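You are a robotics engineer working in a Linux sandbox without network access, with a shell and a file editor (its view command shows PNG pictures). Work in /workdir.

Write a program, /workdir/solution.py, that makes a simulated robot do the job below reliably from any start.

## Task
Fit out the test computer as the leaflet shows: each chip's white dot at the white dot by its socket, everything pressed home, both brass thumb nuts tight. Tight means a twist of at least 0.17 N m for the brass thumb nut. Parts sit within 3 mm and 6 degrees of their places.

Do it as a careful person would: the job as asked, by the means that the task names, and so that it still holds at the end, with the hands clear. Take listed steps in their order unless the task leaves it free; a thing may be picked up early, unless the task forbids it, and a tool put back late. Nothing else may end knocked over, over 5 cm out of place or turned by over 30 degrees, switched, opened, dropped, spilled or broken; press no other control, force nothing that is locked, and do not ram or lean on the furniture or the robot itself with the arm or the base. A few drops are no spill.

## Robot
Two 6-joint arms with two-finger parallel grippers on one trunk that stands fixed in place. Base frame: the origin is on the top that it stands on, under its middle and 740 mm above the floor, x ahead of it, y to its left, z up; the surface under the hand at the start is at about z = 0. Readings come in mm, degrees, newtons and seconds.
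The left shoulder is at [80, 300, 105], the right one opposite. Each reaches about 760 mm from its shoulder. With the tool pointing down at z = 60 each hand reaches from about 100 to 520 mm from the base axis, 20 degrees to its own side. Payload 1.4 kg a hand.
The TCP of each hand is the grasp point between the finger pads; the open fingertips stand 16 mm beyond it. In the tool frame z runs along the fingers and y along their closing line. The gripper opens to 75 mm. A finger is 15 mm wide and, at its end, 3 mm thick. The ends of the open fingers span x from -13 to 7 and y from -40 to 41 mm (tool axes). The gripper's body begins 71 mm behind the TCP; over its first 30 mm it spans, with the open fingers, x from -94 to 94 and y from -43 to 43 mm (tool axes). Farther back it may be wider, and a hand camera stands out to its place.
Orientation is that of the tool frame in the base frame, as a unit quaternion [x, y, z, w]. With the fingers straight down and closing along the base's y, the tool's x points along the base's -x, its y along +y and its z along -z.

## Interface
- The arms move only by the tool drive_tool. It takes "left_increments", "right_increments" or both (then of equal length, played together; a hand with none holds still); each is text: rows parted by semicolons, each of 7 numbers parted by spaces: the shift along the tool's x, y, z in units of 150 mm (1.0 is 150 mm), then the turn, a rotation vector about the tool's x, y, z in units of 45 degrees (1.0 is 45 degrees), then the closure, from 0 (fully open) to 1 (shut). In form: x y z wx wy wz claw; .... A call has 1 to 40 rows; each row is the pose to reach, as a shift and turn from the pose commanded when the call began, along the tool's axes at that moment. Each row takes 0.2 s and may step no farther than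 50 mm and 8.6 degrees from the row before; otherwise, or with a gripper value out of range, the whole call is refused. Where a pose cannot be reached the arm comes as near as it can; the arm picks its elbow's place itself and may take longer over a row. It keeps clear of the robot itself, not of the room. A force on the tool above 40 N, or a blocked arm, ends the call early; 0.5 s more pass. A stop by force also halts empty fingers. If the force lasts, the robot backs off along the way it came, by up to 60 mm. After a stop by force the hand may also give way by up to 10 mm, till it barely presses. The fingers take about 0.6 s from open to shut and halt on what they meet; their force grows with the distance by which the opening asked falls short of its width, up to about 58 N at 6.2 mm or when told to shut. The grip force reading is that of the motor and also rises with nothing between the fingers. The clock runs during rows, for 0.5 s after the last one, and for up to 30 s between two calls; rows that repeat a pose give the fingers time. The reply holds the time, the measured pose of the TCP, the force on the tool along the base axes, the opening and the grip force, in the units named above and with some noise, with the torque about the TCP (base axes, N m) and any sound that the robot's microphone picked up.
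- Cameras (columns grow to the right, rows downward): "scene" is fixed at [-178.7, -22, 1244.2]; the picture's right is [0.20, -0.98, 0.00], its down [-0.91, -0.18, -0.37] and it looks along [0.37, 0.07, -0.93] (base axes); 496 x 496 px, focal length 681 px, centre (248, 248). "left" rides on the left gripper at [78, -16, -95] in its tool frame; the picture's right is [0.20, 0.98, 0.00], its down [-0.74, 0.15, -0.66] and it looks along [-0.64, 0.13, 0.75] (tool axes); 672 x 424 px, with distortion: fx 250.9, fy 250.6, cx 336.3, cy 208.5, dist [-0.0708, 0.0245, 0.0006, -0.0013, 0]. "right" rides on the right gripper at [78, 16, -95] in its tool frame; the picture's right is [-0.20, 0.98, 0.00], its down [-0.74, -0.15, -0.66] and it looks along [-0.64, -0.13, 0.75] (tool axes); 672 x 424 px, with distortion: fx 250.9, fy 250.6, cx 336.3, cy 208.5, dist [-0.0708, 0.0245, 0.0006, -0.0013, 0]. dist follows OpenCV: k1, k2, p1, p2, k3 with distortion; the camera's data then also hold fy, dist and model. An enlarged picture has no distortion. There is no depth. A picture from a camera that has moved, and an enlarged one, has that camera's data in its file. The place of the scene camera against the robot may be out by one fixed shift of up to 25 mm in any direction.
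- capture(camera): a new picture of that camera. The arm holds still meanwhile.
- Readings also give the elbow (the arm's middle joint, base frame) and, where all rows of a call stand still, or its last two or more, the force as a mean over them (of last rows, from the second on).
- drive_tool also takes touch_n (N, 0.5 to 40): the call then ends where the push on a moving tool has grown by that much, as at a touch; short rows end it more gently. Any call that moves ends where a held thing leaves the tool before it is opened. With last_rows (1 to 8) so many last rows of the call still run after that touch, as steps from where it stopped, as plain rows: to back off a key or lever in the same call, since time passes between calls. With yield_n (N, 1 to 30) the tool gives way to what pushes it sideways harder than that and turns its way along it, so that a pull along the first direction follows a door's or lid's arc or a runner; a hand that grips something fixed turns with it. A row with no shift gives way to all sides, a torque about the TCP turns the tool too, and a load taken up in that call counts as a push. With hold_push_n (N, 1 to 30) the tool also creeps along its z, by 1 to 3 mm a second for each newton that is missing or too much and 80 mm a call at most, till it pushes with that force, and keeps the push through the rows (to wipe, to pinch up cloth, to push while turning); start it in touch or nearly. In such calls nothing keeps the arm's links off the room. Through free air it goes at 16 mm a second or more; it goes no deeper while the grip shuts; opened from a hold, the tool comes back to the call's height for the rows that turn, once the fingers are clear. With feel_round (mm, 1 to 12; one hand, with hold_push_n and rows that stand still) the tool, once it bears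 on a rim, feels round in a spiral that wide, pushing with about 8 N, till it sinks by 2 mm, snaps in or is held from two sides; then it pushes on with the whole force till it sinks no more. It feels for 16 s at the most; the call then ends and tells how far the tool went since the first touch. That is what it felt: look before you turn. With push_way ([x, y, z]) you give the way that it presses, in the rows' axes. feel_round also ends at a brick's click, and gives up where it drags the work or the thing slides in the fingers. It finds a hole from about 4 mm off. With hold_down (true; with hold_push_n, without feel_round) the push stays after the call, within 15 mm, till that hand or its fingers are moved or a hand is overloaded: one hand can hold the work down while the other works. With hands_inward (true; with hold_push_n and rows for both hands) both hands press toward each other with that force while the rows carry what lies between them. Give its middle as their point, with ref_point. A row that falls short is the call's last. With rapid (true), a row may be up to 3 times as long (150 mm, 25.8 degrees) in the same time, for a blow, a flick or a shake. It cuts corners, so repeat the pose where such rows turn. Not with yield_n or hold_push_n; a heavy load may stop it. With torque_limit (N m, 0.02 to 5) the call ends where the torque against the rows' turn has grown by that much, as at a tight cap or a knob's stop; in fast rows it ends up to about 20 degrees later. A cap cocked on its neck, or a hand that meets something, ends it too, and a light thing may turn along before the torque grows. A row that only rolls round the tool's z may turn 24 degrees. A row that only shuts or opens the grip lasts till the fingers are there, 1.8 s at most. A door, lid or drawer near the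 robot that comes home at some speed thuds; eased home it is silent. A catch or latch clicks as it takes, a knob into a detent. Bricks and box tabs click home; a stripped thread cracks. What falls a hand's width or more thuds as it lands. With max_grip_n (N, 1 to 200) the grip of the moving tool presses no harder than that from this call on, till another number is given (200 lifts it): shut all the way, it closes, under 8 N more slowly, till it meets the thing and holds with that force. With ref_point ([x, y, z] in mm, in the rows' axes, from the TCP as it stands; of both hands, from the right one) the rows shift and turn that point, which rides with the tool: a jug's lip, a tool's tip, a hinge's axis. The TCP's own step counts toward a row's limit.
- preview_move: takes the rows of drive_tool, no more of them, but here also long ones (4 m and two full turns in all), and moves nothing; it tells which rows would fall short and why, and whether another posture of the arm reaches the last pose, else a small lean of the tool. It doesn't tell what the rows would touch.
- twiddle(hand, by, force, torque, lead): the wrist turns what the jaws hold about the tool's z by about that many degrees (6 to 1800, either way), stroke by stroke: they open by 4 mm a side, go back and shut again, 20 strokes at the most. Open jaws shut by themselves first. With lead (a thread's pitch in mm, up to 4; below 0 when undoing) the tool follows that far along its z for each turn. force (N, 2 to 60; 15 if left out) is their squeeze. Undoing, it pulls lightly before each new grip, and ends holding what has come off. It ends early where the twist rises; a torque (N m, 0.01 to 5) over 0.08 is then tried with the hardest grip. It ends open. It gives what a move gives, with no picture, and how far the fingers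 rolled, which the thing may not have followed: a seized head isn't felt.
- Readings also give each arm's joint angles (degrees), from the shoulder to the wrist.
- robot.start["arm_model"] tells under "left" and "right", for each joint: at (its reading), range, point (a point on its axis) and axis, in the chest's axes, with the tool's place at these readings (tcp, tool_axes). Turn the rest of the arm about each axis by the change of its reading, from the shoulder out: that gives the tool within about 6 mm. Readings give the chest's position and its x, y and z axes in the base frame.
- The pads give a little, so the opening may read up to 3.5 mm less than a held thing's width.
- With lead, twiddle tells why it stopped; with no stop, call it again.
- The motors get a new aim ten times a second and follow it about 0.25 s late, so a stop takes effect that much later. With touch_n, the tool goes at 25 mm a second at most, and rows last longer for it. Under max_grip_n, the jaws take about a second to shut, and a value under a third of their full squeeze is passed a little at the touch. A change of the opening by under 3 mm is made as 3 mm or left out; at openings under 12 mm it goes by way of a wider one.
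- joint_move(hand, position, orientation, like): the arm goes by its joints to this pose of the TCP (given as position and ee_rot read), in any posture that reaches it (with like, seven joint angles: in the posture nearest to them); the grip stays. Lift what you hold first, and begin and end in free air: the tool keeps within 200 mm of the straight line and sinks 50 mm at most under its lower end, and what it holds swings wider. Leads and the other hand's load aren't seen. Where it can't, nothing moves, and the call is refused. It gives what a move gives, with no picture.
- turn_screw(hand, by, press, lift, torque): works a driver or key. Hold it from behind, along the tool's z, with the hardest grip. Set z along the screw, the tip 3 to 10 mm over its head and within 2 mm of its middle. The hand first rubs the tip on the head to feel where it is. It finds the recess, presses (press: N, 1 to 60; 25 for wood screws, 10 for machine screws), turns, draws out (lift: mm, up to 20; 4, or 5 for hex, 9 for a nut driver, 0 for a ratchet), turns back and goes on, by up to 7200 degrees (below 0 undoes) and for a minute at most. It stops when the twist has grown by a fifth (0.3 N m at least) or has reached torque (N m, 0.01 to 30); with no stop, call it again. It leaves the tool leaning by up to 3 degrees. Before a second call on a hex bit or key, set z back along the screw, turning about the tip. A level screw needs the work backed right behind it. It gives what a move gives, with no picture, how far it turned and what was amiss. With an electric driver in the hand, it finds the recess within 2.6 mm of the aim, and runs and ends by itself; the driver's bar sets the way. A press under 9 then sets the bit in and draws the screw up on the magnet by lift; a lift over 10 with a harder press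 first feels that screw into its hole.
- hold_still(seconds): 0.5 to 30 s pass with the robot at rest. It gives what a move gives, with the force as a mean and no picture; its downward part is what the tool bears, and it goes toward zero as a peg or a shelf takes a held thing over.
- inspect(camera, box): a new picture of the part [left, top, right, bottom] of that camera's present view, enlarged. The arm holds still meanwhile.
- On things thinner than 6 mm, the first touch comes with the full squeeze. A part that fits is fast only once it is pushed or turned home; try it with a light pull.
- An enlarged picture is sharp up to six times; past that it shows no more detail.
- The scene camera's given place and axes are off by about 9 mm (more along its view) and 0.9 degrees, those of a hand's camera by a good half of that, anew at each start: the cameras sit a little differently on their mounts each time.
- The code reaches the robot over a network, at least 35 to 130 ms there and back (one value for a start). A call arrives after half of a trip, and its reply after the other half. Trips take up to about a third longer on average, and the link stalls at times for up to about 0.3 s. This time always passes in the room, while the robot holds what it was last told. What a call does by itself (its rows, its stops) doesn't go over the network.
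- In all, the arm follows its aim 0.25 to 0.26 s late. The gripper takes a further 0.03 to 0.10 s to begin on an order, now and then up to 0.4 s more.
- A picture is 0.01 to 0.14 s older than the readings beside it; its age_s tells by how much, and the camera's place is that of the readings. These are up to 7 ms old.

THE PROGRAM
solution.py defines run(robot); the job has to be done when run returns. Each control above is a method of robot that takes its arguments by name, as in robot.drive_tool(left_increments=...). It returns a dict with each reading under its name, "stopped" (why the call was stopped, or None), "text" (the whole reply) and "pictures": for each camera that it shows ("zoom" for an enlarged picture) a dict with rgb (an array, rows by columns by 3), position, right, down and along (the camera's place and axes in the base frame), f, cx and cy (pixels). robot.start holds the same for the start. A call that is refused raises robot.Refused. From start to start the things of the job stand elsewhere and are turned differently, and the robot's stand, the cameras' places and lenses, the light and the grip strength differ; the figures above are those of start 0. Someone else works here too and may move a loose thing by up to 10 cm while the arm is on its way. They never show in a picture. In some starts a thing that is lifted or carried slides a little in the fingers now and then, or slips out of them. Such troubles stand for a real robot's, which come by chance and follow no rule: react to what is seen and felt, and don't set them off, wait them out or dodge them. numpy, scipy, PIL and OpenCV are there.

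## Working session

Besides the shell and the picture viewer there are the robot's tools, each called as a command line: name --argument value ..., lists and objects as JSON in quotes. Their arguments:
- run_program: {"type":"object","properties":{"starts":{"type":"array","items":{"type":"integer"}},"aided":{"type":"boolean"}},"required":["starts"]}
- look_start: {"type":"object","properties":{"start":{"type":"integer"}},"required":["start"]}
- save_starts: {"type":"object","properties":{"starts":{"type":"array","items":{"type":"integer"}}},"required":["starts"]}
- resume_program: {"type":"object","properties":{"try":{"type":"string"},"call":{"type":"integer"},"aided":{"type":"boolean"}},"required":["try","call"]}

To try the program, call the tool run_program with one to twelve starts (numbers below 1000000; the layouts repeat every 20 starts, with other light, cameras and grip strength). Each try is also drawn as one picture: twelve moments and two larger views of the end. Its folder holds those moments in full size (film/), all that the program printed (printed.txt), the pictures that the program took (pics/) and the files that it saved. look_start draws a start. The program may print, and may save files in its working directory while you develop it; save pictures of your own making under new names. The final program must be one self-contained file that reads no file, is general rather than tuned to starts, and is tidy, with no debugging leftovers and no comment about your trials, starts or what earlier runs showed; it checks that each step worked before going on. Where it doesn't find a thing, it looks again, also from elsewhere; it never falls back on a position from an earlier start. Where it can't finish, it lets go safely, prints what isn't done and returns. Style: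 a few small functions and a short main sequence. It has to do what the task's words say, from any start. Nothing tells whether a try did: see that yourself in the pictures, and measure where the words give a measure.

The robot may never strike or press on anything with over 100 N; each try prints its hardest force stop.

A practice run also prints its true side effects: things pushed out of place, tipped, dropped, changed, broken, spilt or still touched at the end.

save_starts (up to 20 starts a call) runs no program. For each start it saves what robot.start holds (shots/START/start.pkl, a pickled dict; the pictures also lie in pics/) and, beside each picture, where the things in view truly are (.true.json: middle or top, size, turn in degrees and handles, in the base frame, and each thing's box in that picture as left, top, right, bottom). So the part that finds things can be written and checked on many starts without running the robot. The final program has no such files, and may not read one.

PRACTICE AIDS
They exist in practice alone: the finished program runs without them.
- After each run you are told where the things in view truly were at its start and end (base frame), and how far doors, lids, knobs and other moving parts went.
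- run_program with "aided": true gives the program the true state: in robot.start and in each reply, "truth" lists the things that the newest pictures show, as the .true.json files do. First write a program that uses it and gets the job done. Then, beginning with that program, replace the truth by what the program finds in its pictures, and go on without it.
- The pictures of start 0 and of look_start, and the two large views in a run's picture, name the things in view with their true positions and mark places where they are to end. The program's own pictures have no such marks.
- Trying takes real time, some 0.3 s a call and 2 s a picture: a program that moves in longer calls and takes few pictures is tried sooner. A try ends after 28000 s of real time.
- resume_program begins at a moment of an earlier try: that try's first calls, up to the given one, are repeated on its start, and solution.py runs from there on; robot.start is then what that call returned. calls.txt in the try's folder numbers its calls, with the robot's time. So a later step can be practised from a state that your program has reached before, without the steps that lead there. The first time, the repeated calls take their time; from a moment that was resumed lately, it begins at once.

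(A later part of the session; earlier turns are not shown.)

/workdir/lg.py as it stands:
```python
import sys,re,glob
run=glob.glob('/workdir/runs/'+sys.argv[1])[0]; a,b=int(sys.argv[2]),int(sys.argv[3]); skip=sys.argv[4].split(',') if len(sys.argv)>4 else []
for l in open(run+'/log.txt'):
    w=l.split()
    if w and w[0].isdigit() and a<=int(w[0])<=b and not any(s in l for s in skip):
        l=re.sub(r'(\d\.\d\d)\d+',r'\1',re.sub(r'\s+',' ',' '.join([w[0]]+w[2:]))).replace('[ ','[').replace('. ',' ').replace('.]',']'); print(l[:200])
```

View /workdir/runs/079_start151/film.png

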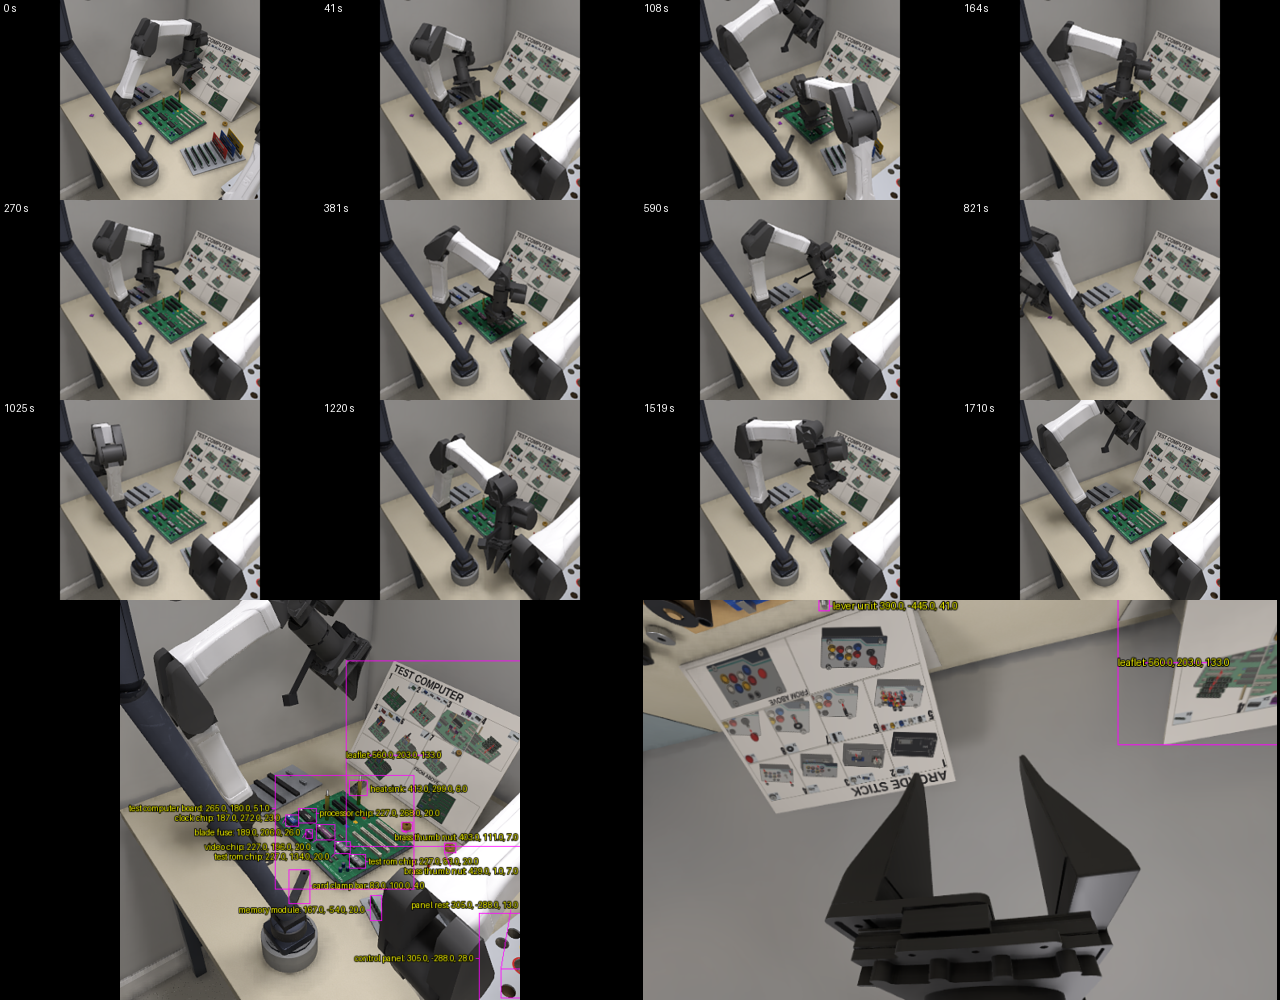

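```bash
cd /workdir && python lg.py 079_start151 358 556 | cut -c1-220 | head -150
```

```text
358 fit#242 sight BOARD 0.67 n=560 [0.1 -0.4 0.2 0 0.1 -0.1] 0.1s
360 fit#243 sight BOARD 0.76 n=490 [-2.9 2.3 -0.7 0.2 0.4 0.3] 0.2s
360 fit#244 seated 5
360 seen at seat 0.75 0.40 0.14 [-0.03 -0.14 0.4 -0.14 -0.05 -0.01]
360 CHECKPOINT
360 STEP 6 fuse
360 MOVE fuse left False DRAG 26.50 [-49.35 404.8 -0.12 -0.06 0.1 40.64] [-17.5 30.31] tilt -19.39 [8.7 8.73 19.99]
364 fit#245 sight fuse 0.45 n=169 [5.3 1.4 -0.1 0.2 0.1 -0 ] 0.2s
366 fit#246 sight fuse 0.52 n=161 [0.7 1.1 0.5 0.1 -0.4 0.6] 0.2s
370 dragged [3.09 -6.01 -0.14 -1.62 -0.66 0.29] [1.2 -3.3 1.7] [([-26.0, 411.0, 3.0], [0.0, 5.0], -48.0, 90), ([189.0, 206.0, 26.0], [17.0, 36.0], 90.0, 0)]
371 NO ROUTE left [-134.86 21.17 108.5 87.53 69.1 -89.86] [-80 -15 120 83 110 -50]
372 LOOKOUT left [-140 0 90 83 70 50]
373 fit#247 search BOARD 0.00 n=0 [0 0 0 0 0 0] 0.0s
373 candidate 0.33 [-51.39 411.35 2.25] -1
374 fit#248 fit_loose LYING_FUSE 0.27 n=176 [-1.5 -1.6 -0.6 -0 0 0.6] 0.4s
374 fit#249 fit_loose LYING_FUSE 0.80 n=127 [0.2 -1.6 -4 0.2 0.1 2.5] 0.2s
374 score fuse [np.float64(0.27), np.float64(0.8)] [-54.84 404.39 -4.21 0.18 0.03 43.77]
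374 FOUND fuse loose [-54.39 405.96 -0.21 0.18 0.03 43.77]
375 LOOKOUT left [-140 -15 120 83 70 -50]
376 fit#250 search BOARD 0.00 n=0 [0 0 0 0 0 0] 0.0s
377 fit#251 fit_loose LYING_FUSE 0.60 n=177 [3.4 0.7 1 0.1 0 0.1] 0.2s
377 fit#252 fit_loose LYING_FUSE 0.48 n=127 [1.9 -1 1.4 -0.1 0 -0.3] 0.3s
377 score fuse [np.float64(0.6), np.float64(0.48)] [-50.99 406.68 0.78 0.08 -0.03 43.82]
377 CONFIRMED fuse True [-51.03 407.14 -0.22 0.08 -0.03 43.82]
377 MOVE fuse left False DRAG 16.72 [-51.03 407.14 -0.22 0.08 -0.03 43.82] [-26.81 22.5 ] tilt -19.18 [9.23 8.72 19.97]
380 fit#253 sight fuse 0.45 n=169 [4.2 -1.5 -0.1 0.1 -0 -0.6] 0.2s
382 fit#254 sight fuse 0.48 n=165 [0.3 0.8 0.8 0 0.1 0 ] 0.1s
385 dragged [7.49 -4.55 -0.26 -1.07 -1.45 0.14] [2.8 -3.4 2.5] [([-29.0, 409.0, 3.0], [0.0, 5.0], -48.0, 90), ([189.0, 206.0, 26.0], [17.0, 36.0], 90.0, 0)]
386 NO ROUTE left [-136.49 21.56 106.5 86.75 71.22 -92.44] [-80 -15 120 83 110 -50]
386 NO ROUTE left [-136.49 21.56 106.5 86.75 71.22 -92.44] [-80 -15 120 83 110 -100]
387 LOOKOUT left [-140 0 90 83 70 50]
388 fit#255 search BOARD 0.00 n=0 [0 0 0 0 0 0] 0.0s
388 candidate 0.35 [-53.3 409.27 2.25] -1
389 fit#256 fit_loose LYING_FUSE 0.31 n=174 [-0.8 -0.6 1 -0 0.1 3.9] 0.2s
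389 fit#257 fit_loose LYING_FUSE 0.79 n=127 [0.7 -1.8 -4.2 0.2 0.1 3.2] 0.1s
389 score fuse [np.float64(0.31), np.float64(0.79)] [-57.29 402.16 -4.45 0.2 0.03 44.49]
389 FOUND fuse loose [-56.79 403.85 -0.2 0.2 0.03 44.49]
390 LOOKOUT left [-140 -15 120 83 70 -50]
391 fit#258 search BOARD 0.00 n=0 [0 0 0 0 0 0] 0.0s
392 fit#259 fit_loose LYING_FUSE 0.57 n=177 [2.1 0.6 1.4 0.1 0 -0.3] 0.2s
392 fit#260 fit_loose LYING_FUSE 0.46 n=127 [0.6 -1.1 1.5 -0.1 0 -0.6] 0.3s
392 score fuse [np.float64(0.57), np.float64(0.46)] [-54.71 404.41 1.18 0.13 -0.04 44.18]
392 CONFIRMED fuse True [-54.78 404.98 -0.07 0.13 -0.04 44.18]
392 MOVE fuse left False DRAG 24.34 [-54.78 404.98 -0.07 0.13 -0.04 44.18] [-17.5 30.31] tilt -19.14 [9.29 8.72 19.96]
395 fit#261 sight fuse 0.46 n=170 [4.5 -1.6 -0 0.1 -0.1 -0.5] 0.6s
397 fit#262 sight fuse 0.44 n=165 [0.4 0.5 0.7 -0 0.1 0.3] 0.1s
400 dragged [3.49 -5.73 -0.24 -1.56 -0.76 -0.02] [1.7 -2.8 1.7] [([-36.0, 404.0, 3.0], [0.0, 5.0], -53.0, 90), ([189.0, 206.0, 26.0], [17.0, 36.0], 90.0, 0)]
401 NO ROUTE left [-135.48 21.42 107.38 87.55 70.59 -91.13] [-80 -15 120 83 110 -50]
401 NO ROUTE left [-135.48 21.42 107.38 87.55 70.59 -91.13] [-80 -15 120 83 110 -100]
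402 LOOKOUT left [-140 0 90 83 70 50]
403 fit#263 search BOARD 0.00 n=0 [0 0 0 0 0 0] 0.0s
403 candidate 0.40 [-59.05 403.02 2.25] -1
404 fit#264 fit_loose LYING_FUSE 0.36 n=175 [-0.6 -0.3 2.6 -0 0.1 -1.1] 0.2s
404 fit#265 fit_loose LYING_FUSE 0.79 n=127 [0.1 -1.8 -4.1 0.3 0.1 -1.6] 0.2s
404 score fuse [np.float64(0.36), np.float64(0.79)] [-64.13 396.5 -4.34 0.28 0 39.69]
404 FOUND fuse loose [-63.55 398.28 -0.09 0.28 0 39.69]
405 LOOKOUT left [-140 -15 120 83 70 -50]
406 fit#266 search BOARD 0.00 n=0 [0 0 0 0 0 0] 0.0s
407 fit#267 fit_loose LYING_FUSE 0.49 n=177 [2.8 0.8 1.4 0.2 -0 -0.2] 0.2s
407 fit#268 fit_loose LYING_FUSE 0.43 n=127 [1.3 -0.8 1.8 0 0.1 -0.6] 0.1s
407 score fuse [np.float64(0.49), np.float64(0.43)] [-60.72 399.03 1.29 0.14 -0.07 39.44]
407 CONFIRMED fuse True [-60.86 399.67 -0.21 0.14 -0.07 39.44]
408 LOOKOUT left [-120 -15 120 83 90 -100]
409 fit#269 search BOARD 0.21 n=339 [-3.7 -0.8 -4 0.2 0.4 -0.3] 0.2s
409 fit#270 find_board BOARD 0.11 n=518 [-3.4 -1.8 -0.7 -0.1 -0 4 ] 0.6s
409 fit#271 find_board BOARD 0.07 n=381 [-1.5 1.9 -1.4 -0.3 -0.1 1.3] 0.2s
409 fit#272 find_board BOARD 0.07 n=83 [-0.4 -0.7 -0.1 0 -0 -0.8] 0.3s
410 fit#273 fit_loose LYING_FUSE 0.57 n=174 [1.4 -2.4 -1.5 0.2 0.2 -0.4] 0.2s
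410 fit#274 fit_loose LYING_FUSE 0.50 n=128 [-0.7 -4.1 -0.1 -0 0 -0.8] 0.2s
410 score fuse [np.float64(0.57), np.float64(0.5)] [-59.47 397.23 -1.66 0.25 0.07 39 ]
410 CONFIRMED fuse True [-60.06 397.23 -0.16 0.25 0.07 39 ]
411 LOOKOUT left [-140 -15 120 60 90 50]
412 fit#275 search BOARD 0.00 n=0 [0 0 0 0 0 0] 0.0s
413 fit#276 fit_loose LYING_FUSE 0.73 n=164 [-5.1 -0.9 -1.1 0.2 0.2 1 ] 0.2s
413 fit#277 fit_loose LYING_FUSE 0.29 n=169 [-7.5 -2.9 -2.3 0.1 0.1 1.2] 0.2s
413 score fuse [np.float64(0.73), np.float64(0.29)] [-65.15 396.33 -1.22 0.2 0.09 39.97]
413 CONFIRMED fuse True [-64.76 396.94 0.03 0.2 0.09 39.97]
413 MOVE fuse left False DRAG 79.00 [-64.76 396.94 0.03 0.2 0.09 39.97] [32.89 11.97] tilt -19.31 [10.87 8.42 19.95]
416 fit#278 sight fuse 0.49 n=170 [8.6 0.1 0.2 0.4 -0.2 -1.9] 0.5s
418 fit#279 sight fuse 0.50 n=165 [0.1 0.2 0.3 -0.3 -0.4 -0.1] 0.6s
421 dragged [-20.24 -4.16 -0.76 -0.7 4.09 -1.96] [-7.1 -2.4 4.8] [([-36.0, 403.0, 3.0], [0.0, 5.0], -54.0, 90), ([189.0, 206.0, 26.0], [17.0, 36.0], 90.0, 0)]
422 NO ROUTE left [-125.22 12.64 119.45 86.83 74.06 -96.58] [-80 -15 120 83 110 -50]
423 LOOKOUT left [-140 -15 120 83 90 0]
424 fit#280 search BOARD 0.00 n=0 [0 0 0 0 0 0] 0.0s
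424 candidate 0.60 [-58.88 399.03 2.25] -1
425 fit#281 fit_loose LYING_FUSE 0.52 n=174 [-1.3 -0.7 0 0 0.2 -2.8] 0.6s
425 fit#282 fit_loose LYING_FUSE 0.66 n=145 [0.9 0.6 1.9 -0 -0.1 -1 ] 0.5s
425 score fuse [np.float64(0.52), np.float64(0.66)] [-62.67 395.47 1.7 -0.05 -0.04 40.25]
425 FOUND fuse loose [-63.35 395.79 -0.05 -0.05 -0.04 40.25]
426 LOOKOUT left [-120 -15 120 83 90 -100]
427 fit#283 search BOARD 0.25 n=312 [-2.9 -1.1 -3.6 0.2 0.3 -0.3] 0.3s
427 fit#284 find_board BOARD 0.13 n=545 [-3.1 -3.3 -0.2 0 0.1 5.3] 1.9s
427 fit#285 find_board BOARD 0.08 n=410 [-1.1 2 -1.2 -0.2 -0.1 -0.4] 0.4s
427 fit#286 find_board BOARD 0.15 n=79 [3 1.1 1.3 -0.1 0.3 2.1] 0.3s
428 fit#287 fit_loose LYING_FUSE 0.57 n=174 [3.1 0.6 -1.1 0.2 0.1 -2.3] 0.3s
428 fit#288 fit_loose LYING_FUSE 0.54 n=127 [1.5 -1.3 -0.4 -0 0 -2.6] 0.2s
428 score fuse [np.float64(0.57), np.float64(0.54)] [-60.29 396.42 -1.13 0.18 0.04 37.95]
428 CONFIRMED fuse True [-60.68 396.42 -0.13 0.18 0.04 37.95]
429 LOOKOUT left [-140 -15 120 83 70 -50]
430 fit#289 search BOARD 0.00 n=0 [0 0 0 0 0 0] 0.0s
431 fit#290 fit_loose LYING_FUSE 0.49 n=176 [-1.1 1.7 1 0.2 -0 0.9] 0.2s
431 fit#291 fit_loose LYING_FUSE 0.43 n=127 [-2.8 0.2 1.6 -0 0 0.5] 0.2s
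431 score fuse [np.float64(0.49), np.float64(0.43)] [-61.77 398.08 0.91 0.16 -0.09 38.8 ]
431 DROPPED fuse
431 candidate 0.62 [-56.96 401.11 2.25] -1
432 fit#292 fit_loose LYING_FUSE 0.45 n=127 [-0.4 -1 1.7 -0 0 -2.9] 0.1s
432 fit#293 fit_loose LYING_FUSE 0.50 n=176 [0.8 0.9 1.4 0.2 -0 -2.4] 0.3s
432 score fuse [np.float64(0.45), np.float64(0.5)] [-61.75 397.95 1.16 0.16 -0.09 38.9 ]
433 LOOKOUT left [0 -15 120 83 110 -50]
434 fit#294 search BOARD 0.74 n=113 [-4.8 3.4 -1.9 0.5 0.7 -0.1] 0.1s
435 fit#295 fit_holder TRAY 0.98 n=294 [2.4 -3.7 0.6 0.1 -0.2 -0.2] 0.1s
436 LOOKOUT left [60 -15 120 83 90 0]
437 fit#296 search BOARD 0.77 n=526 [-1.8 1 -1.9 0.1 0.5 -0.1] 0.4s
439 LOOKOUT left [-140 -15 120 83 70 100]
440 fit#297 search BOARD 0.69 n=544 [0.4 3 -5.9 0.6 0.5 0.2] 1.4s
441 fit#298 fit_holder TRAY 0.74 n=476 [-0.2 1.1 0.8 0.3 -0.3 0.4] 1.7s
441 candidate 0.44 [-58.8 397.03 2.25] -1
443 LOOKOUT left [20 0 90 83 90 0]
444 fit#299 search BOARD 0.76 n=669 [-1 0.5 -0.7 0 0.2 -0 ] 0.2s
445 LOOKOUT left [60 0 90 83 70 100]
446 fit#300 search BOARD 0.64 n=66 [-3.3 -4.2 -3.9 -0.5 0.5 -0.1] 0.1s
447 fit#301 fit_holder RACK 0.92 n=267 [1.2 -0.1 1.3 -0.1 -0.3 0.1] 0.0s
448 LOOKOUT left [20 0 90 83 70 50]
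449 fit#302 search BOARD 0.79 n=535 [-0 -1.3 -0.8 -0.3 0.1 0.1] 0.2s
450 fit#303 fit_holder RACK 0.99 n=605 [-2.1 -0.1 0.5 0.1 -0.2 -0.3] 0.4s
451 LOOKOUT left [80 -15 120 83 70 50]
452 fit#304 search BOARD 0.99 n=94 [-2.6 0.4 -2.9 -0.1 0.5 0.1] 0.1s
452 candidate 0.59 [-54.88 399.19 2.25] -1
453 fit#305 fit_loose LYING_FUSE 0.33 n=203 [-1.3 0.7 0.5 -0 0 -0.3] 0.8s
453 fit#306 fit_loose LYING_FUSE 0.54 n=206 [0.5 1.5 1.4 0.2 0 -0.3] 0.7s
453 score fuse [np.float64(0.33), np.float64(0.54)] [-59.84 396.62 1.17 0.25 -0.06 38.71]
453 FOUND fuse loose [-59.91 397.75 -0.08 0.25 -0.06 38.71]
454 LOOKOUT left [-140 -15 120 60 90 50]
455 fit#307 search BOARD 0.00 n=0 [0 0 0 0 0 0] 0.0s
456 fit#308 fit_loose LYING_FUSE 0.73 n=162 [-5.5 -1.3 -1 0.3 0.1 -0.3] 0.2s
456 fit#309 fit_loose LYING_FUSE 0.27 n=167 [-7.8 -3.5 -2.2 0.1 0.1 0.5] 0.2s
456 score fuse [np.float64(0.73), np.float64(0.27)] [-65.42 396.41 -1.03 0.34 0.03 38.45]
456 CONFIRMED fuse True [-65.12 396.9 -0.03 0.34 0.03 38.45]
456 MOVE fuse left False DRAG 81.25 [-65.12 396.9 -0.03 0.34 0.03 38.45] [32.89 11.97] tilt -19.20 [10.68 8.51 19.93]
459 fit#310 sight fuse 0.48 n=170 [8.4 -0.4 0.1 0.5 -0 -0.9] 0.5s
461 fit#311 sight fuse 0.43 n=168 [0.3 0.6 0.6 0 -0.3 -0 ] 0.1s
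464 dragged [-19.07 -2.65 -0.85 -0.63 4.39 -2.38] [-5.6 -0.6 5.6] [([-39.0, 401.0, 3.0], [0.0, 5.0], -54.0, 90), ([189.0, 206.0, 26.0], [17.0, 36.0], 90.0, 0)]
465 NO ROUTE left [-125.56 12.14 119.16 86.13 73.76 -95.87] [-80 -15 120 83 110 -50]
466 LOOKOUT left [-140 -15 120 83 90 0]
467 fit#312 search BOARD 0.00 n=0 [0 0 0 0 0 0] 0.0s
467 candidate 0.60 [-60.79 396.94 2.25] -1
468 fit#313 fit_loose LYING_FUSE 0.51 n=174 [-1.3 -0.4 -0.1 -0 0.2 -3.1] 0.4s
468 fit#314 fit_loose LYING_FUSE 0.64 n=147 [0.9 1 1.8 -0 -0.1 -1.2] 0.3s
468 score fuse [np.float64(0.51), np.float64(0.64)] [-65.62 393.8 1.51 -0.04 -0.05 40.05]
468 FOUND fuse loose [-66.32 394.12 -0.24 -0.04 -0.05 40.05]
```

```bash
cd /workdir && cat src/h_handle.py
```

```text
# ---------------------------------------------------------------- picking and carrying

MOST_SWING = 60


def grip_at(x, y, bite, turn, tilt):
    """The tool's pose with its pads over this point and the lowest corner of the fingertips at this height."""
    tool = flat(0, 0, 0, turn) @ pose(turn=(0, 180 + tilt, 0))
    pad, tips = carry(tool, (1 - 4.5 * np.clip(tilt / 25, -1, 1), 0, 16)), carry(tool, [(7, 0, 16), (-5, 0, 16)])
    return flat(x - pad[0], y - pad[1], bite - tips[:, 2].min()) @ tool


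@functools.cache
def grips(kind, by_ends):
    """Tool poses, in the part's frame, that take it from above by its sides or by its ends; and a cost for each."""
    tools, costs = [], []
    spots = [kind.middle] if by_ends else [(offset, kind.middle[1]) for offset in kind.offsets]
    tilts, bites = (0, -10, 10, -15, 15, -20, 20, 24, 27, -30, 30, -38, -46), (kind.bite, (kind.bite + kind.height) / 2)
    for turn, tilt, (x, y), bite in itertools.product((0, 180), tilts, spots, bites[:1] if kind is LYING_FUSE else bites):
        tools.append(grip_at(x, y, bite, turn + 90 * by_ends, tilt))
        costs.append(abs(tilt) / (5 if kind is LYING_FUSE else 10) + abs(x - spots[0][0]) / 8 + 6 * (bite > kind.bite))
    return np.array(tools), np.array(costs)


def lean(in_fuse):
    """The angle from a fuse's axis to the tool's, about their closing line."""
    return np.degrees(np.arctan2(in_fuse[..., 0, 2], -in_fuse[..., 2, 2]))


def swung(in_fuse, angle):
    """The tool's pose in a fuse's frame once the fuse has been swung between the pads by this angle."""
    return FUSE_HEAD @ pose(turn=(0, angle, 0)) @ inv(FUSE_HEAD) @ in_fuse


def swingable(in_fuse):
    """Whether a grip has the head of a fuse well between the pads, so that it can be swung about it."""
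    x, _, z = (inv(in_fuse) @ FUSE_HEAD)[:, :3, 3].T
    return (abs(x - 1) < 2.6) & (z < 14.8) & (abs(lean(in_fuse)) < 92)


def hurdle(arm, tools, relief, opening):
    """For each row of tool poses: a cost for nearing things or the arm's limits; infinite where one of them can't be taken,
    or the first one can't be come at from above."""
    joints = arm.inverse(tools)
    slack = arm.slack(joints).min(1)
    cost = np.where(slack > 2, 8 / np.maximum(slack, 2) + np.maximum(60 - joints[:, :, 2].min(1), 0) / 10, np.inf)
    for column in joints.transpose(1, 0, 2):
        rows = np.flatnonzero(np.isfinite(cost))
        if len(rows):
            depth = intrusion(arm, column[rows], relief, opening)
            cost[rows] += np.where(depth > 3, np.inf, 2 * depth) + np.maximum(6 - elbow_room(arm, column[rows], opening) / 3, 0) ** 2
    rows = np.flatnonzero(np.isfinite(cost))
    if len(rows):
        cost[rows[intrusion(arm, above(arm, joints[rows, 0], 65), relief, opening, wide=True) > 2]] = np.inf
    return cost


@dataclass
class Move:
    """A part's pose, as turned to suit the grip, and the pose to which that arm can carry it; the tool's pose on each."""
    cost: float
    arm: Arm
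    part: Part
    width: float
    start: np.ndarray
    grip: np.ndarray
    goal: np.ndarray
    hold: np.ndarray
    direct: bool = False


def descent(arm, tools):
    return np.stack([lifted(arm, tools, height) for height in (0, 12, 24)], -3)


def takings(arm, relief, part, skew):
    """Tool poses that take a part with the pads at this skew to its sides, its width between them, and the cost of each
    with the part either way round. The pads turn it till its sides or its ends lie against them."""
    by_ends, middle = skew > 45, flat(*part.kind.middle)
    takes = middle @ flat(0, 0, 0, skew - 90 * by_ends) @ inv(middle) @ grips(part.kind, by_ends)[0]
    width = abs(flat(0, 0, 0, skew)[:2, 1]) @ (part.kind.length, part.kind.width)
    costs = np.array([hurdle(arm, descent(arm, part.pose @ flat(0, 0, 0, turn) @ takes), relief, width + 10) for turn in part.kind.turns])
    return takes, width, costs + (3 * by_ends + abs(skew - 90 * by_ends) / 5 if width < OPENING - 15 else np.inf)


def wipe(cell, arm, relief, in_fuse, angle):
    """Where a held fuse can be swung by this angle, or by as much of it as will go at once: the cost,
    the pose of the fuse against a post, its way from there, and the tool's pose on it."""
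    angle = np.clip(angle, -MOST_SWING, MOST_SWING)
    side, reach, hold = np.sign(angle), FUSE_HEAD[2, 3] * abs(np.sin(np.radians(angle))), swung(in_fuse, angle)
    way = np.array([flat(side * away, 0, height) for away, height in ((reach + 8, -12), (reach + 4, -21), (0, 0), (12, 10))])
    walls = np.array([cell.board.pose @ flat(*post, 56, yaw) @ flat(side * 6.9, 0) for post in POSTS for yaw in range(30, 360, 60)])
    costs = hurdle(arm, walls[:, None] @ way @ hold, relief, FUSE.width)
    return costs.min(), walls[costs.argmin()], way, hold


def awkward(cell, part):
    """A cost for taking a part where that has failed before, or a fuse that lies aslant."""
    return 8 * sum(norm(miss - part.pose[:3, 3]) < 12 for miss in cell.misses) + 15 * (part.kind is LYING_FUSE and part.pose[2, 2] < 0.98)


def plan(cell, arm, relief, part, goal, kind=None, skew=0):
    """The best way for this arm to carry a part to a goal: a seat for that kind, else a place on the table."""
    (takes, width, taking), (puts, costs) = takings(arm, relief, part, skew), grips(part.kind, skew > 45)
    way = [flat(0, 0, height) for height in ((0, kind.depth + 3, kind.depth + 14) if kind else (0, 12, 24))]
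    way += [flat(0, 0, kind.depth, -turn) for turn in (50, 100) if kind is NUT]
    way += [pose(turn=(0, tilt, 0)) for tilt in (-5, 5) if kind is FUSE and not skew]
    if kind is FUSE and part.kind is LYING_FUSE:
        rows, tilts = np.transpose(list(itertools.product(np.flatnonzero(swingable(inv(LIE) @ takes)), range(-30, 31, 10))))
        takes, taking, swings = takes[rows], taking[:, rows], lean(inv(LIE) @ takes[rows]) - tilts
        puts = np.array([swung(inv(LIE) @ take, swing) for take, swing in zip(takes, swings)])
        costs = np.where(abs(swings) < 110, costs[rows] + abs(swings) / 40 + abs(tilts) / 8, np.inf)
    goals = [goal @ flat(0, 0, 0, turn) for turn in (kind or part.kind).turns]
    putting = np.array([hurdle(arm, end @ np.array(way) @ puts[:, None], relief, width + 6) for end in goals])
    total = costs + taking.min(0) + 2 * putting.min(0) + awkward(cell, part) + 3 * cell.setbacks * cell.chance.random(len(costs))
    for row in np.argsort(total)[:np.isfinite(total).sum()] if kind is FUSE and part.kind is LYING_FUSE else ():
        if row == total.argmin():
            total[row] += sum(wipe(cell, arm, relief, swung(inv(LIE) @ takes[row], done), swings[row] - done)[0]
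                              for done in (0, 0.6 * swings[row])) / 8
    best = total.argmin()
    start = part.pose @ flat(0, 0, 0, part.kind.turns[taking[:, best].argmin()])
    return Move(total[best], arm, part, width, start, takes[best], goals[putting[:, best].argmin()], puts[best], kind is not None)


def cheapest(moves):
    return min(moves, key=lambda move: move.cost)


def free_places(cell, *arms):
    """Places on the table with room round them, those that suit these arms best first."""
    points = carry(cell.board.pose, AREA)
    points = points[(cell.relief().intrusion(points[:, None], 3) < MARGINS[3] + 1) & (points[:, 0] > 100)]
    stretch = np.max([abs(abs(points[:, 0] + 1j * points[:, 1] - arm.foot) - 340) for arm in arms], 0)
    return points[np.argsort(stretch)]


def resting_on(tool, point):
    """The tool's pose, shifted so that its shut fingertips rest on this point."""
    tips = carry(tool, list(itertools.product((7, -5), (-2.6, 2.6), (16,))))
    return pose(point - tips[tips[:, 2] < tips[:, 2].min() + 1].mean(0)) @ tool


def drags(cell, relief, part):
    """Moves that draw a loose part into the open under the shut fingertips, in a way that does not tip it."""
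    kind, body, moves = part.kind, carry(part.pose, part.kind.skin), []
    top = carry(part.pose, (*kind.middle, kind.height - 0.5))
    tilts = np.array(list(itertools.product(range(0, 360, 15), (-48, -38, -20, 0, 20, 38, 48), (-38, -20, 0, 15, 30))))
    tools = np.array([resting_on(flat(0, 0, 0, yaw) @ pose(turn=(bank, 0, 0)) @ pose(turn=(0, 180 + tilt, 0)), top) for yaw, bank, tilt in tilts])
    starts = [hurdle(arm, descent(arm, tools), relief, 0) + abs(tilts[:, 1:]).sum(1) / 15 for arm in cell.arms]
    for bearing, length in itertools.product(range(0, 360, 20), (35, 70)):
        shift = flat(0, 0, 0, bearing)[:3, 0] * length
        rubs = relief.intrusion(body + np.linspace(0, shift, 15)[:, None] + (0, 0, 1), 0)
        if rubs.max() > rubs[0] or any(2.2 * kind.height * abs(shift @ part.pose[:3, :2]) / length > (kind.length, kind.width)):
            continue
        goal = flat(*(part.pose[:2, 3] + shift[:2]), 0, heading(part.pose[:, 0]))
        after = min(takings(arm, relief, Part(kind, goal), 0)[2].min() for arm in cell.arms) + relief.intrusion(carry(goal, kind.skin), 2) / 4
        for arm, start in zip(cell.arms, starts):
            rows = np.argsort(start)[:30]
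            costs = start[rows] + hurdle(arm, np.array([pose(shift * k / 3) for k in (1, 2, 3)]) @ tools[rows, None], relief, 0) / 2
            grip = inv(part.pose) @ tools[rows[costs.argmin()]]
            moves.append(Move(3 + costs.min() + min(after, 16) / 2, arm, part, 0, part.pose, grip, pose(shift) @ part.pose, grip))
    return moves


def relays(cell, relief, part, kind, seat):
    """Moves that take a part to a place on the table from which it can get to its seat."""
    lifts = [(takings(arm, relief, part, skew)[2].min(), skew, arm)
             for arm in cell.arms for skew in ((0,) if kind is NUT else (0, -15, 15, -28, 28, -38, 38, 90, 75, 105, 60, 120))]
    lifts.sort(key=lambda lift: lift[0])
    moves = drags(cell, relief, part) if part.holder is None and lifts[0][0] + awkward(cell, part) > 8 else []
    for cost, skew, first in lifts[:4]:
        for second in cell.arms if np.isfinite(cost) else []:
            for place in free_places(cell, first, second)[:6]:
                options = [plan(cell, first, relief, part, flat(*place, yaw), None, skew) for yaw in range(0, 360 // len(part.kind.turns), 30)]
                for there in options:
                    if np.isfinite(there.cost):
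                        there.cost += plan(cell, second, relief, Part(part.kind, there.goal), seat, kind).cost
                if np.isfinite(cheapest(options).cost):
                    return moves + options
    return moves


def choose(cell, kind, seat):
    """The move that brings a part of this kind to its seat, or else nearer to it."""
    parts = [part for part in cell.parts if fitted_as(part) is kind and not part.home]
    reliefs = {part: cell.relief(part) for part in [part for part in parts if within(part, Thing(kind.shape, seat), 2).any()] or parts}
    moves = [plan(cell, arm, relief, part, seat, kind, 90 * (part.kind is FUSE)) for arm in cell.arms for part, relief in reliefs.items()]
    if moves and cheapest(moves).cost > 14 and kind not in (MEMORY, *CARDS):
        moves += [move for part, relief in reliefs.items() for move in relays(cell, relief, part, kind, seat)]
    if not moves:
        raise Trouble(f"no {kind.name} is in sight")
    if cheapest(moves).cost == np.inf:
        raise Lost(parts[cell.setbacks % len(parts)])
    return cheapest(moves)


def sight(cell, arm, anchor, points, doubt=(2, 2, 2, 0.6, 0.6, 0.6), least=0.45, needed=True):
    """Looks at these points and learns from the anchor, a thing that stands still, where the tool truly is.
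    Where the look is not needed, the anchor is only taken for lost if it ought to show well and does not."""
    if arm.held:
        arm.held.pose = arm.tool @ arm.held.in_hand
        points = [*points, *corners_of(arm.held, 4)]
    picture = arm.look(points)
    body = [anchor] + [part for part in cell.parts if part.home and anchor is cell.board]
    others = arm.hand(picture) + cell.things(*body)
    found = fit(picture, body, others, doubt, flat(*np.mean(points, 0)), 8, 0.65 if anchor is cell.board else 0.85)
    if found.score > least:
        arm.drift, picture.pose = inv(found.motion) @ arm.drift, inv(found.motion) @ picture.pose
    elif needed or (found.score < 0.2 and len(visible_edges(picture, body, others).points) > 80):
        raise Lost(anchor)
    return picture


def support(cell, part):
    """The holder or the board that a part rests in, else the part itself."""
    return part.holder or (cell.board if within(part, cell.board, 0).all() else part)


def see_part(cell, arm, part, first=False):
    """Looks at a part that is to be picked up, for the first time from nearby, or again with the fingers round it."""
    anchor, doubt = support(cell, part), 5 if first else 1
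    if anchor is part:
        height = 0.6 if part.kind is LYING_FUSE and part.pose[2, 3] < 1 else 2
        return sight(cell, arm, part, corners_of(part, 2.5 * doubt), (doubt, doubt, height, 0.6, 0.6, doubt), 0.4, first)
    picture = sight(cell, arm, anchor, corners_of(part, 15 + 15 * doubt), (doubt, doubt, 2, 0.6, 0.6, doubt / 2), 0.45, first)
    if anchor.shape is RACK:
        part.pose = flat(*part.pose[:3, 3], heading(part.pose[:, 0]))    # held upright, it does not bind in its slot
        return
    play = PLAY[TRAY][1:] if anchor.shape is TRAY else (doubt / 2, 0.3, 1, 1, 2)
    found = fit(picture, [part], arm.hand(picture) + cell.things(part), (doubt, *play), tries=6)
    if found.score > 0.58:
        part.pose = found.motion @ part.pose
    elif first:
        raise Lost(part)


def between_pads(kind, in_hand):
    """The pose in the hand once the pads have centred and squared the part."""
    axis, squared, centre = in_hand[:3, abs(in_hand[1, :2]).argmax()], np.eye(4), (*kind.middle, kind.bite)
    squared[:3, :3] = Rotation.align_vectors([(0, np.sign(axis[1]), 0)], [axis])[0].as_matrix() @ in_hand[:3, :3]
    squared[:3, 3] = carry(in_hand, centre) * (1, 0, 1) - carry(squared, centre)
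    return squared


def see_held(cell, arm, picture):
    """The pose of the held part by this picture, allowing for a slide in the fingers."""
    part = arm.held
    part.pose = arm.tool @ part.in_hand
    others, pads = arm.hand(picture) + cell.things(part), arm.tool @ flat(0, 0, 12)
    if part.kind in (FUSE, MEMORY, *CARDS):
        firm = fit(picture, [part], others, (0.5, 0.3, 0.3, 0.2, 0.3, 0.3), pads, 4, 0.85)
        play = (0.3, 0.4, 0.8 if part.kind is FUSE else 4, 2.5, 0.2, 0.3)
        slid = fit(picture, [part], others, play, flat(*pads[:3, 3], heading(pads[:, 1])), 10, 0.9)
    else:
        firm = fit(picture, [part], others, (0.3, 0.7, 0.3, 1, 0.3, 1), pads, 4)
        slid = fit(picture, [part], others, (2, 0.7, 2.5, 1, 5, 1), pads, 10, 0.9)
    if slid.score > firm.score + 0.15 and slid.count > 0.7 * firm.count:
        log("SLID", firm.score, slid.score)
        part.in_hand, firm = between_pads(part.kind, inv(arm.tool) @ slid.motion @ part.pose), slid
    part.pose = firm.motion @ part.pose


def show_held(cell, arm, doubt=5):
    """Holds the part up to the other hand's camera, face on, to see with both cameras how it sits between the fingers."""
    part, viewer, mirror = arm.held, cell.other(arm), (np.sign(arm.foot.imag), 1, 1, 1, 1, 1)
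    cell.travel(arm, SHOWING * mirror + cell.chance.uniform(-3, 3, 6))
    own = arm.look(corners_of(Thing(part.shape, arm.tool @ part.in_hand), 12))
    part.pose, fingers, pads = arm.tool @ part.in_hand, arm.fingers(arm.tool), arm.tool @ flat(0, 0, 12)
    picture = viewer.glance(WATCHING * mirror, np.r_[corners_of(part, 12), carry(arm.tool, [(-60, 0, -55), (20, 0, -55)])])
    others = [Thing(PALM_SHAPE, arm.tool)] + viewer.hand(picture) + cell.things(part)
    picture.pose = inv(fit(picture, [part] + fingers, others, (3, 3, 3, 0.7, 0.7, 0.7), pads, 10, 0.6).motion) @ picture.pose
    hand = fit(picture, fingers, [part] + others, (2, 0.1, 2, 0.1, 1, 0.1), pads, 10, 0.9)
    picture.pose = inv(hand.motion) @ picture.pose
    held = fit_views([(view, fingers + others) for view in (picture, own)], [part], (3, 0.2, 3, 0.2, doubt, 0.3), pads, 2 * doubt, 0.85)
    log("SHOWN", held.score, hand.score, gap(inv(pads) @ part.pose, inv(pads) @ held.motion @ part.pose))
    log_views([(view, fingers + others) for view in (picture, own)], part, held)
    if min(held.score, hand.score) > 0.4:
        part.in_hand = between_pads(part.kind, inv(arm.tool) @ held.motion @ part.pose)


def approach(cell, move, opening):
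    """Brings the hand by sight to just above its grip on the part. Tells the way up from there."""
    arm, part, grip = move.arm, move.part, move.grip
    part.pose = move.start
    cell.take_up(arm)
    arm.grip(opening)
    cell.travel(arm, above(arm, arm.inverse(part.pose @ grip), 60))
    see_part(cell, arm, part, first=True)
    arm.drift = cell.shift(support(cell, part), inv(arm.drift)) @ arm.drift
    way = descent(arm, part.pose @ grip)
    rise = (way[1] - way[0])[:3, 3] / 12
    arm.settle(way[1], tries=1)
    see_part(cell, arm, part)
    arm.settle(pose(5 * rise) @ part.pose @ grip, within=0.8)
    return rise


def drag(cell, move):
    arm, shift, base = move.arm, (move.goal - move.start)[:3, 3], beneath(cell, move.part)
    rise = approach(cell, move, 0)
    tools = [pose(shift * share) @ move.part.pose @ move.grip for share in np.linspace(0, 1, 15)]
    arm.slide(-6 * rise, 2)
    arm.follow(tools[:1] * 4 + tools, 5)
    log("dragged", gap(tools[-1], arm.tool), arm.force, truth(move.part.kind.name.split()[-1]))
    back_off(arm, 40)
    cell.parts = [part for part in cell.parts if part is not base]
    look_for(cell, move.part, move.goal[:3, 3])


def beneath(cell, part):
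    """The holder that a part stands in, or a loose part that it lies on or against; else None."""
    return part.holder or next((other for other in cell.parts if other is not part and not other.holder and within(part, other, 3).any()), None)


def stays(cell, arm, base):
    """Whether a thing has stayed where it is as a part was lifted off it."""
    picture, arm.held.pose = arm.look(corners_of(base)), arm.tool @ arm.held.in_hand
    found = fit(picture, [base], arm.hand(picture) + cell.things(base), (2, 2, 2, 0.6, 0.6, 1), tries=4)
    return found.score > (0.5 if base in cell.holders else 0.35) and (found.motion @ base.pose - base.pose)[2, 3] < 8


def touch_down(cell, arm, part, grip, rise):
    """Lets the fingertips down onto the table, which tells their height, till they stand at their grip on the part."""
    for _ in range(3):
        arm.slide(-11 * rise, 2)
        height = arm.tip_height(arm.tool)
        if abs(height) > 4:
            raise Trouble(f"the fingers do not get round the {part.kind.name}")
        arm.drift = raised(arm.drift, -height)
        sight(cell, arm, part, corners_of(part, 4), (1.5, 1.5, 0.15, 0.3, 0.3, 1), 0.3, needed=False)
        log("touched", height, gap(np.eye(4), inv(arm.tool) @ part.pose @ grip), arm.force)
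        if abs((inv(arm.tool) @ part.pose @ grip)[0, 3]) < (1.3 if part.kind is LYING_FUSE else 2.5):
            return
        arm.slide(11 * rise)
        arm.settle(pose(5 * rise) @ part.pose @ grip, within=0.8)
    raise Trouble(f"the fingers can't be set beside the {part.kind.name}")


def pick(cell, move):
    arm, part, grip = move.arm, move.part, move.grip
    way, relief = descent(arm, move.start @ grip)[None], cell.relief(part)
    cell.misses.append(move.start[:3, 3])
    rise = approach(cell, move, move.width + next((play - 4 for play in (32, 24) if hurdle(arm, way, relief, move.width + play)[0] < 2), 10))
    if arm.tip_height(part.pose @ grip) < 1 and part.pose[2, 2] > 0.995:
        touch_down(cell, arm, part, grip, rise)
    else:
        arm.slide(-(4 if isinstance(beneath(cell, part), Part) else 5.5) * rise, 2)
        see_part(cell, arm, part)
    if norm(gap(arm.tool, part.pose @ grip)[:3]) > 6:
        raise Trouble(f"the fingers do not get round the {part.kind.name}")
    arm.grip(0, 50)
    log("gripped", gap(between_pads(part.kind, inv(arm.tool) @ part.pose), inv(grip)), arm.width)
    if not 0.15 * move.width < arm.width < move.width + 3:
        raise Lost(part)
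    lift(cell, arm, part, rise)
    cell.misses.pop()


def lift(cell, arm, part, rise):
    """Lifts the gripped part. Where it is fast, or the thing beneath it comes along, it is put back."""
    arm.held, arm.held_width, holder, base = part, arm.width, part.holder, beneath(cell, part)
    part.arm, part.in_hand, part.holder, part.placed = arm, between_pads(part.kind, inv(arm.tool) @ part.pose), None, False
    low = arm.tool[2, 3]
    arm.slide(26 * rise)
    if base and (arm.tool[2, 3] < low + 5 or not stays(cell, arm, base)):
        arm.slide(-28 * rise, 2)
        if holder is cell.board:
            arm.press(part.kind.push, part.in_hand[:3, 3])
        let_go(arm)
        part.holder, part.placed = holder, holder is cell.board
        raise Lost(base)
    part.place = None


def let_go(arm):
    part, arm.held = arm.held, None
    part.pose = arm.tool @ part.in_hand
    arm.grip(arm.width + 12)


def put_down(cell, arm, place):
    part = arm.held
    cell.travel(arm, arm.inverse(raised(place, 14) @ inv(part.in_hand)))
    arm.settle(raised(place, 7) @ inv(part.in_hand), tries=1)
    arm.slide((0, 0, -12), 2)
    let_go(arm)
    part.pose = place
    back_off(arm, 40)
```

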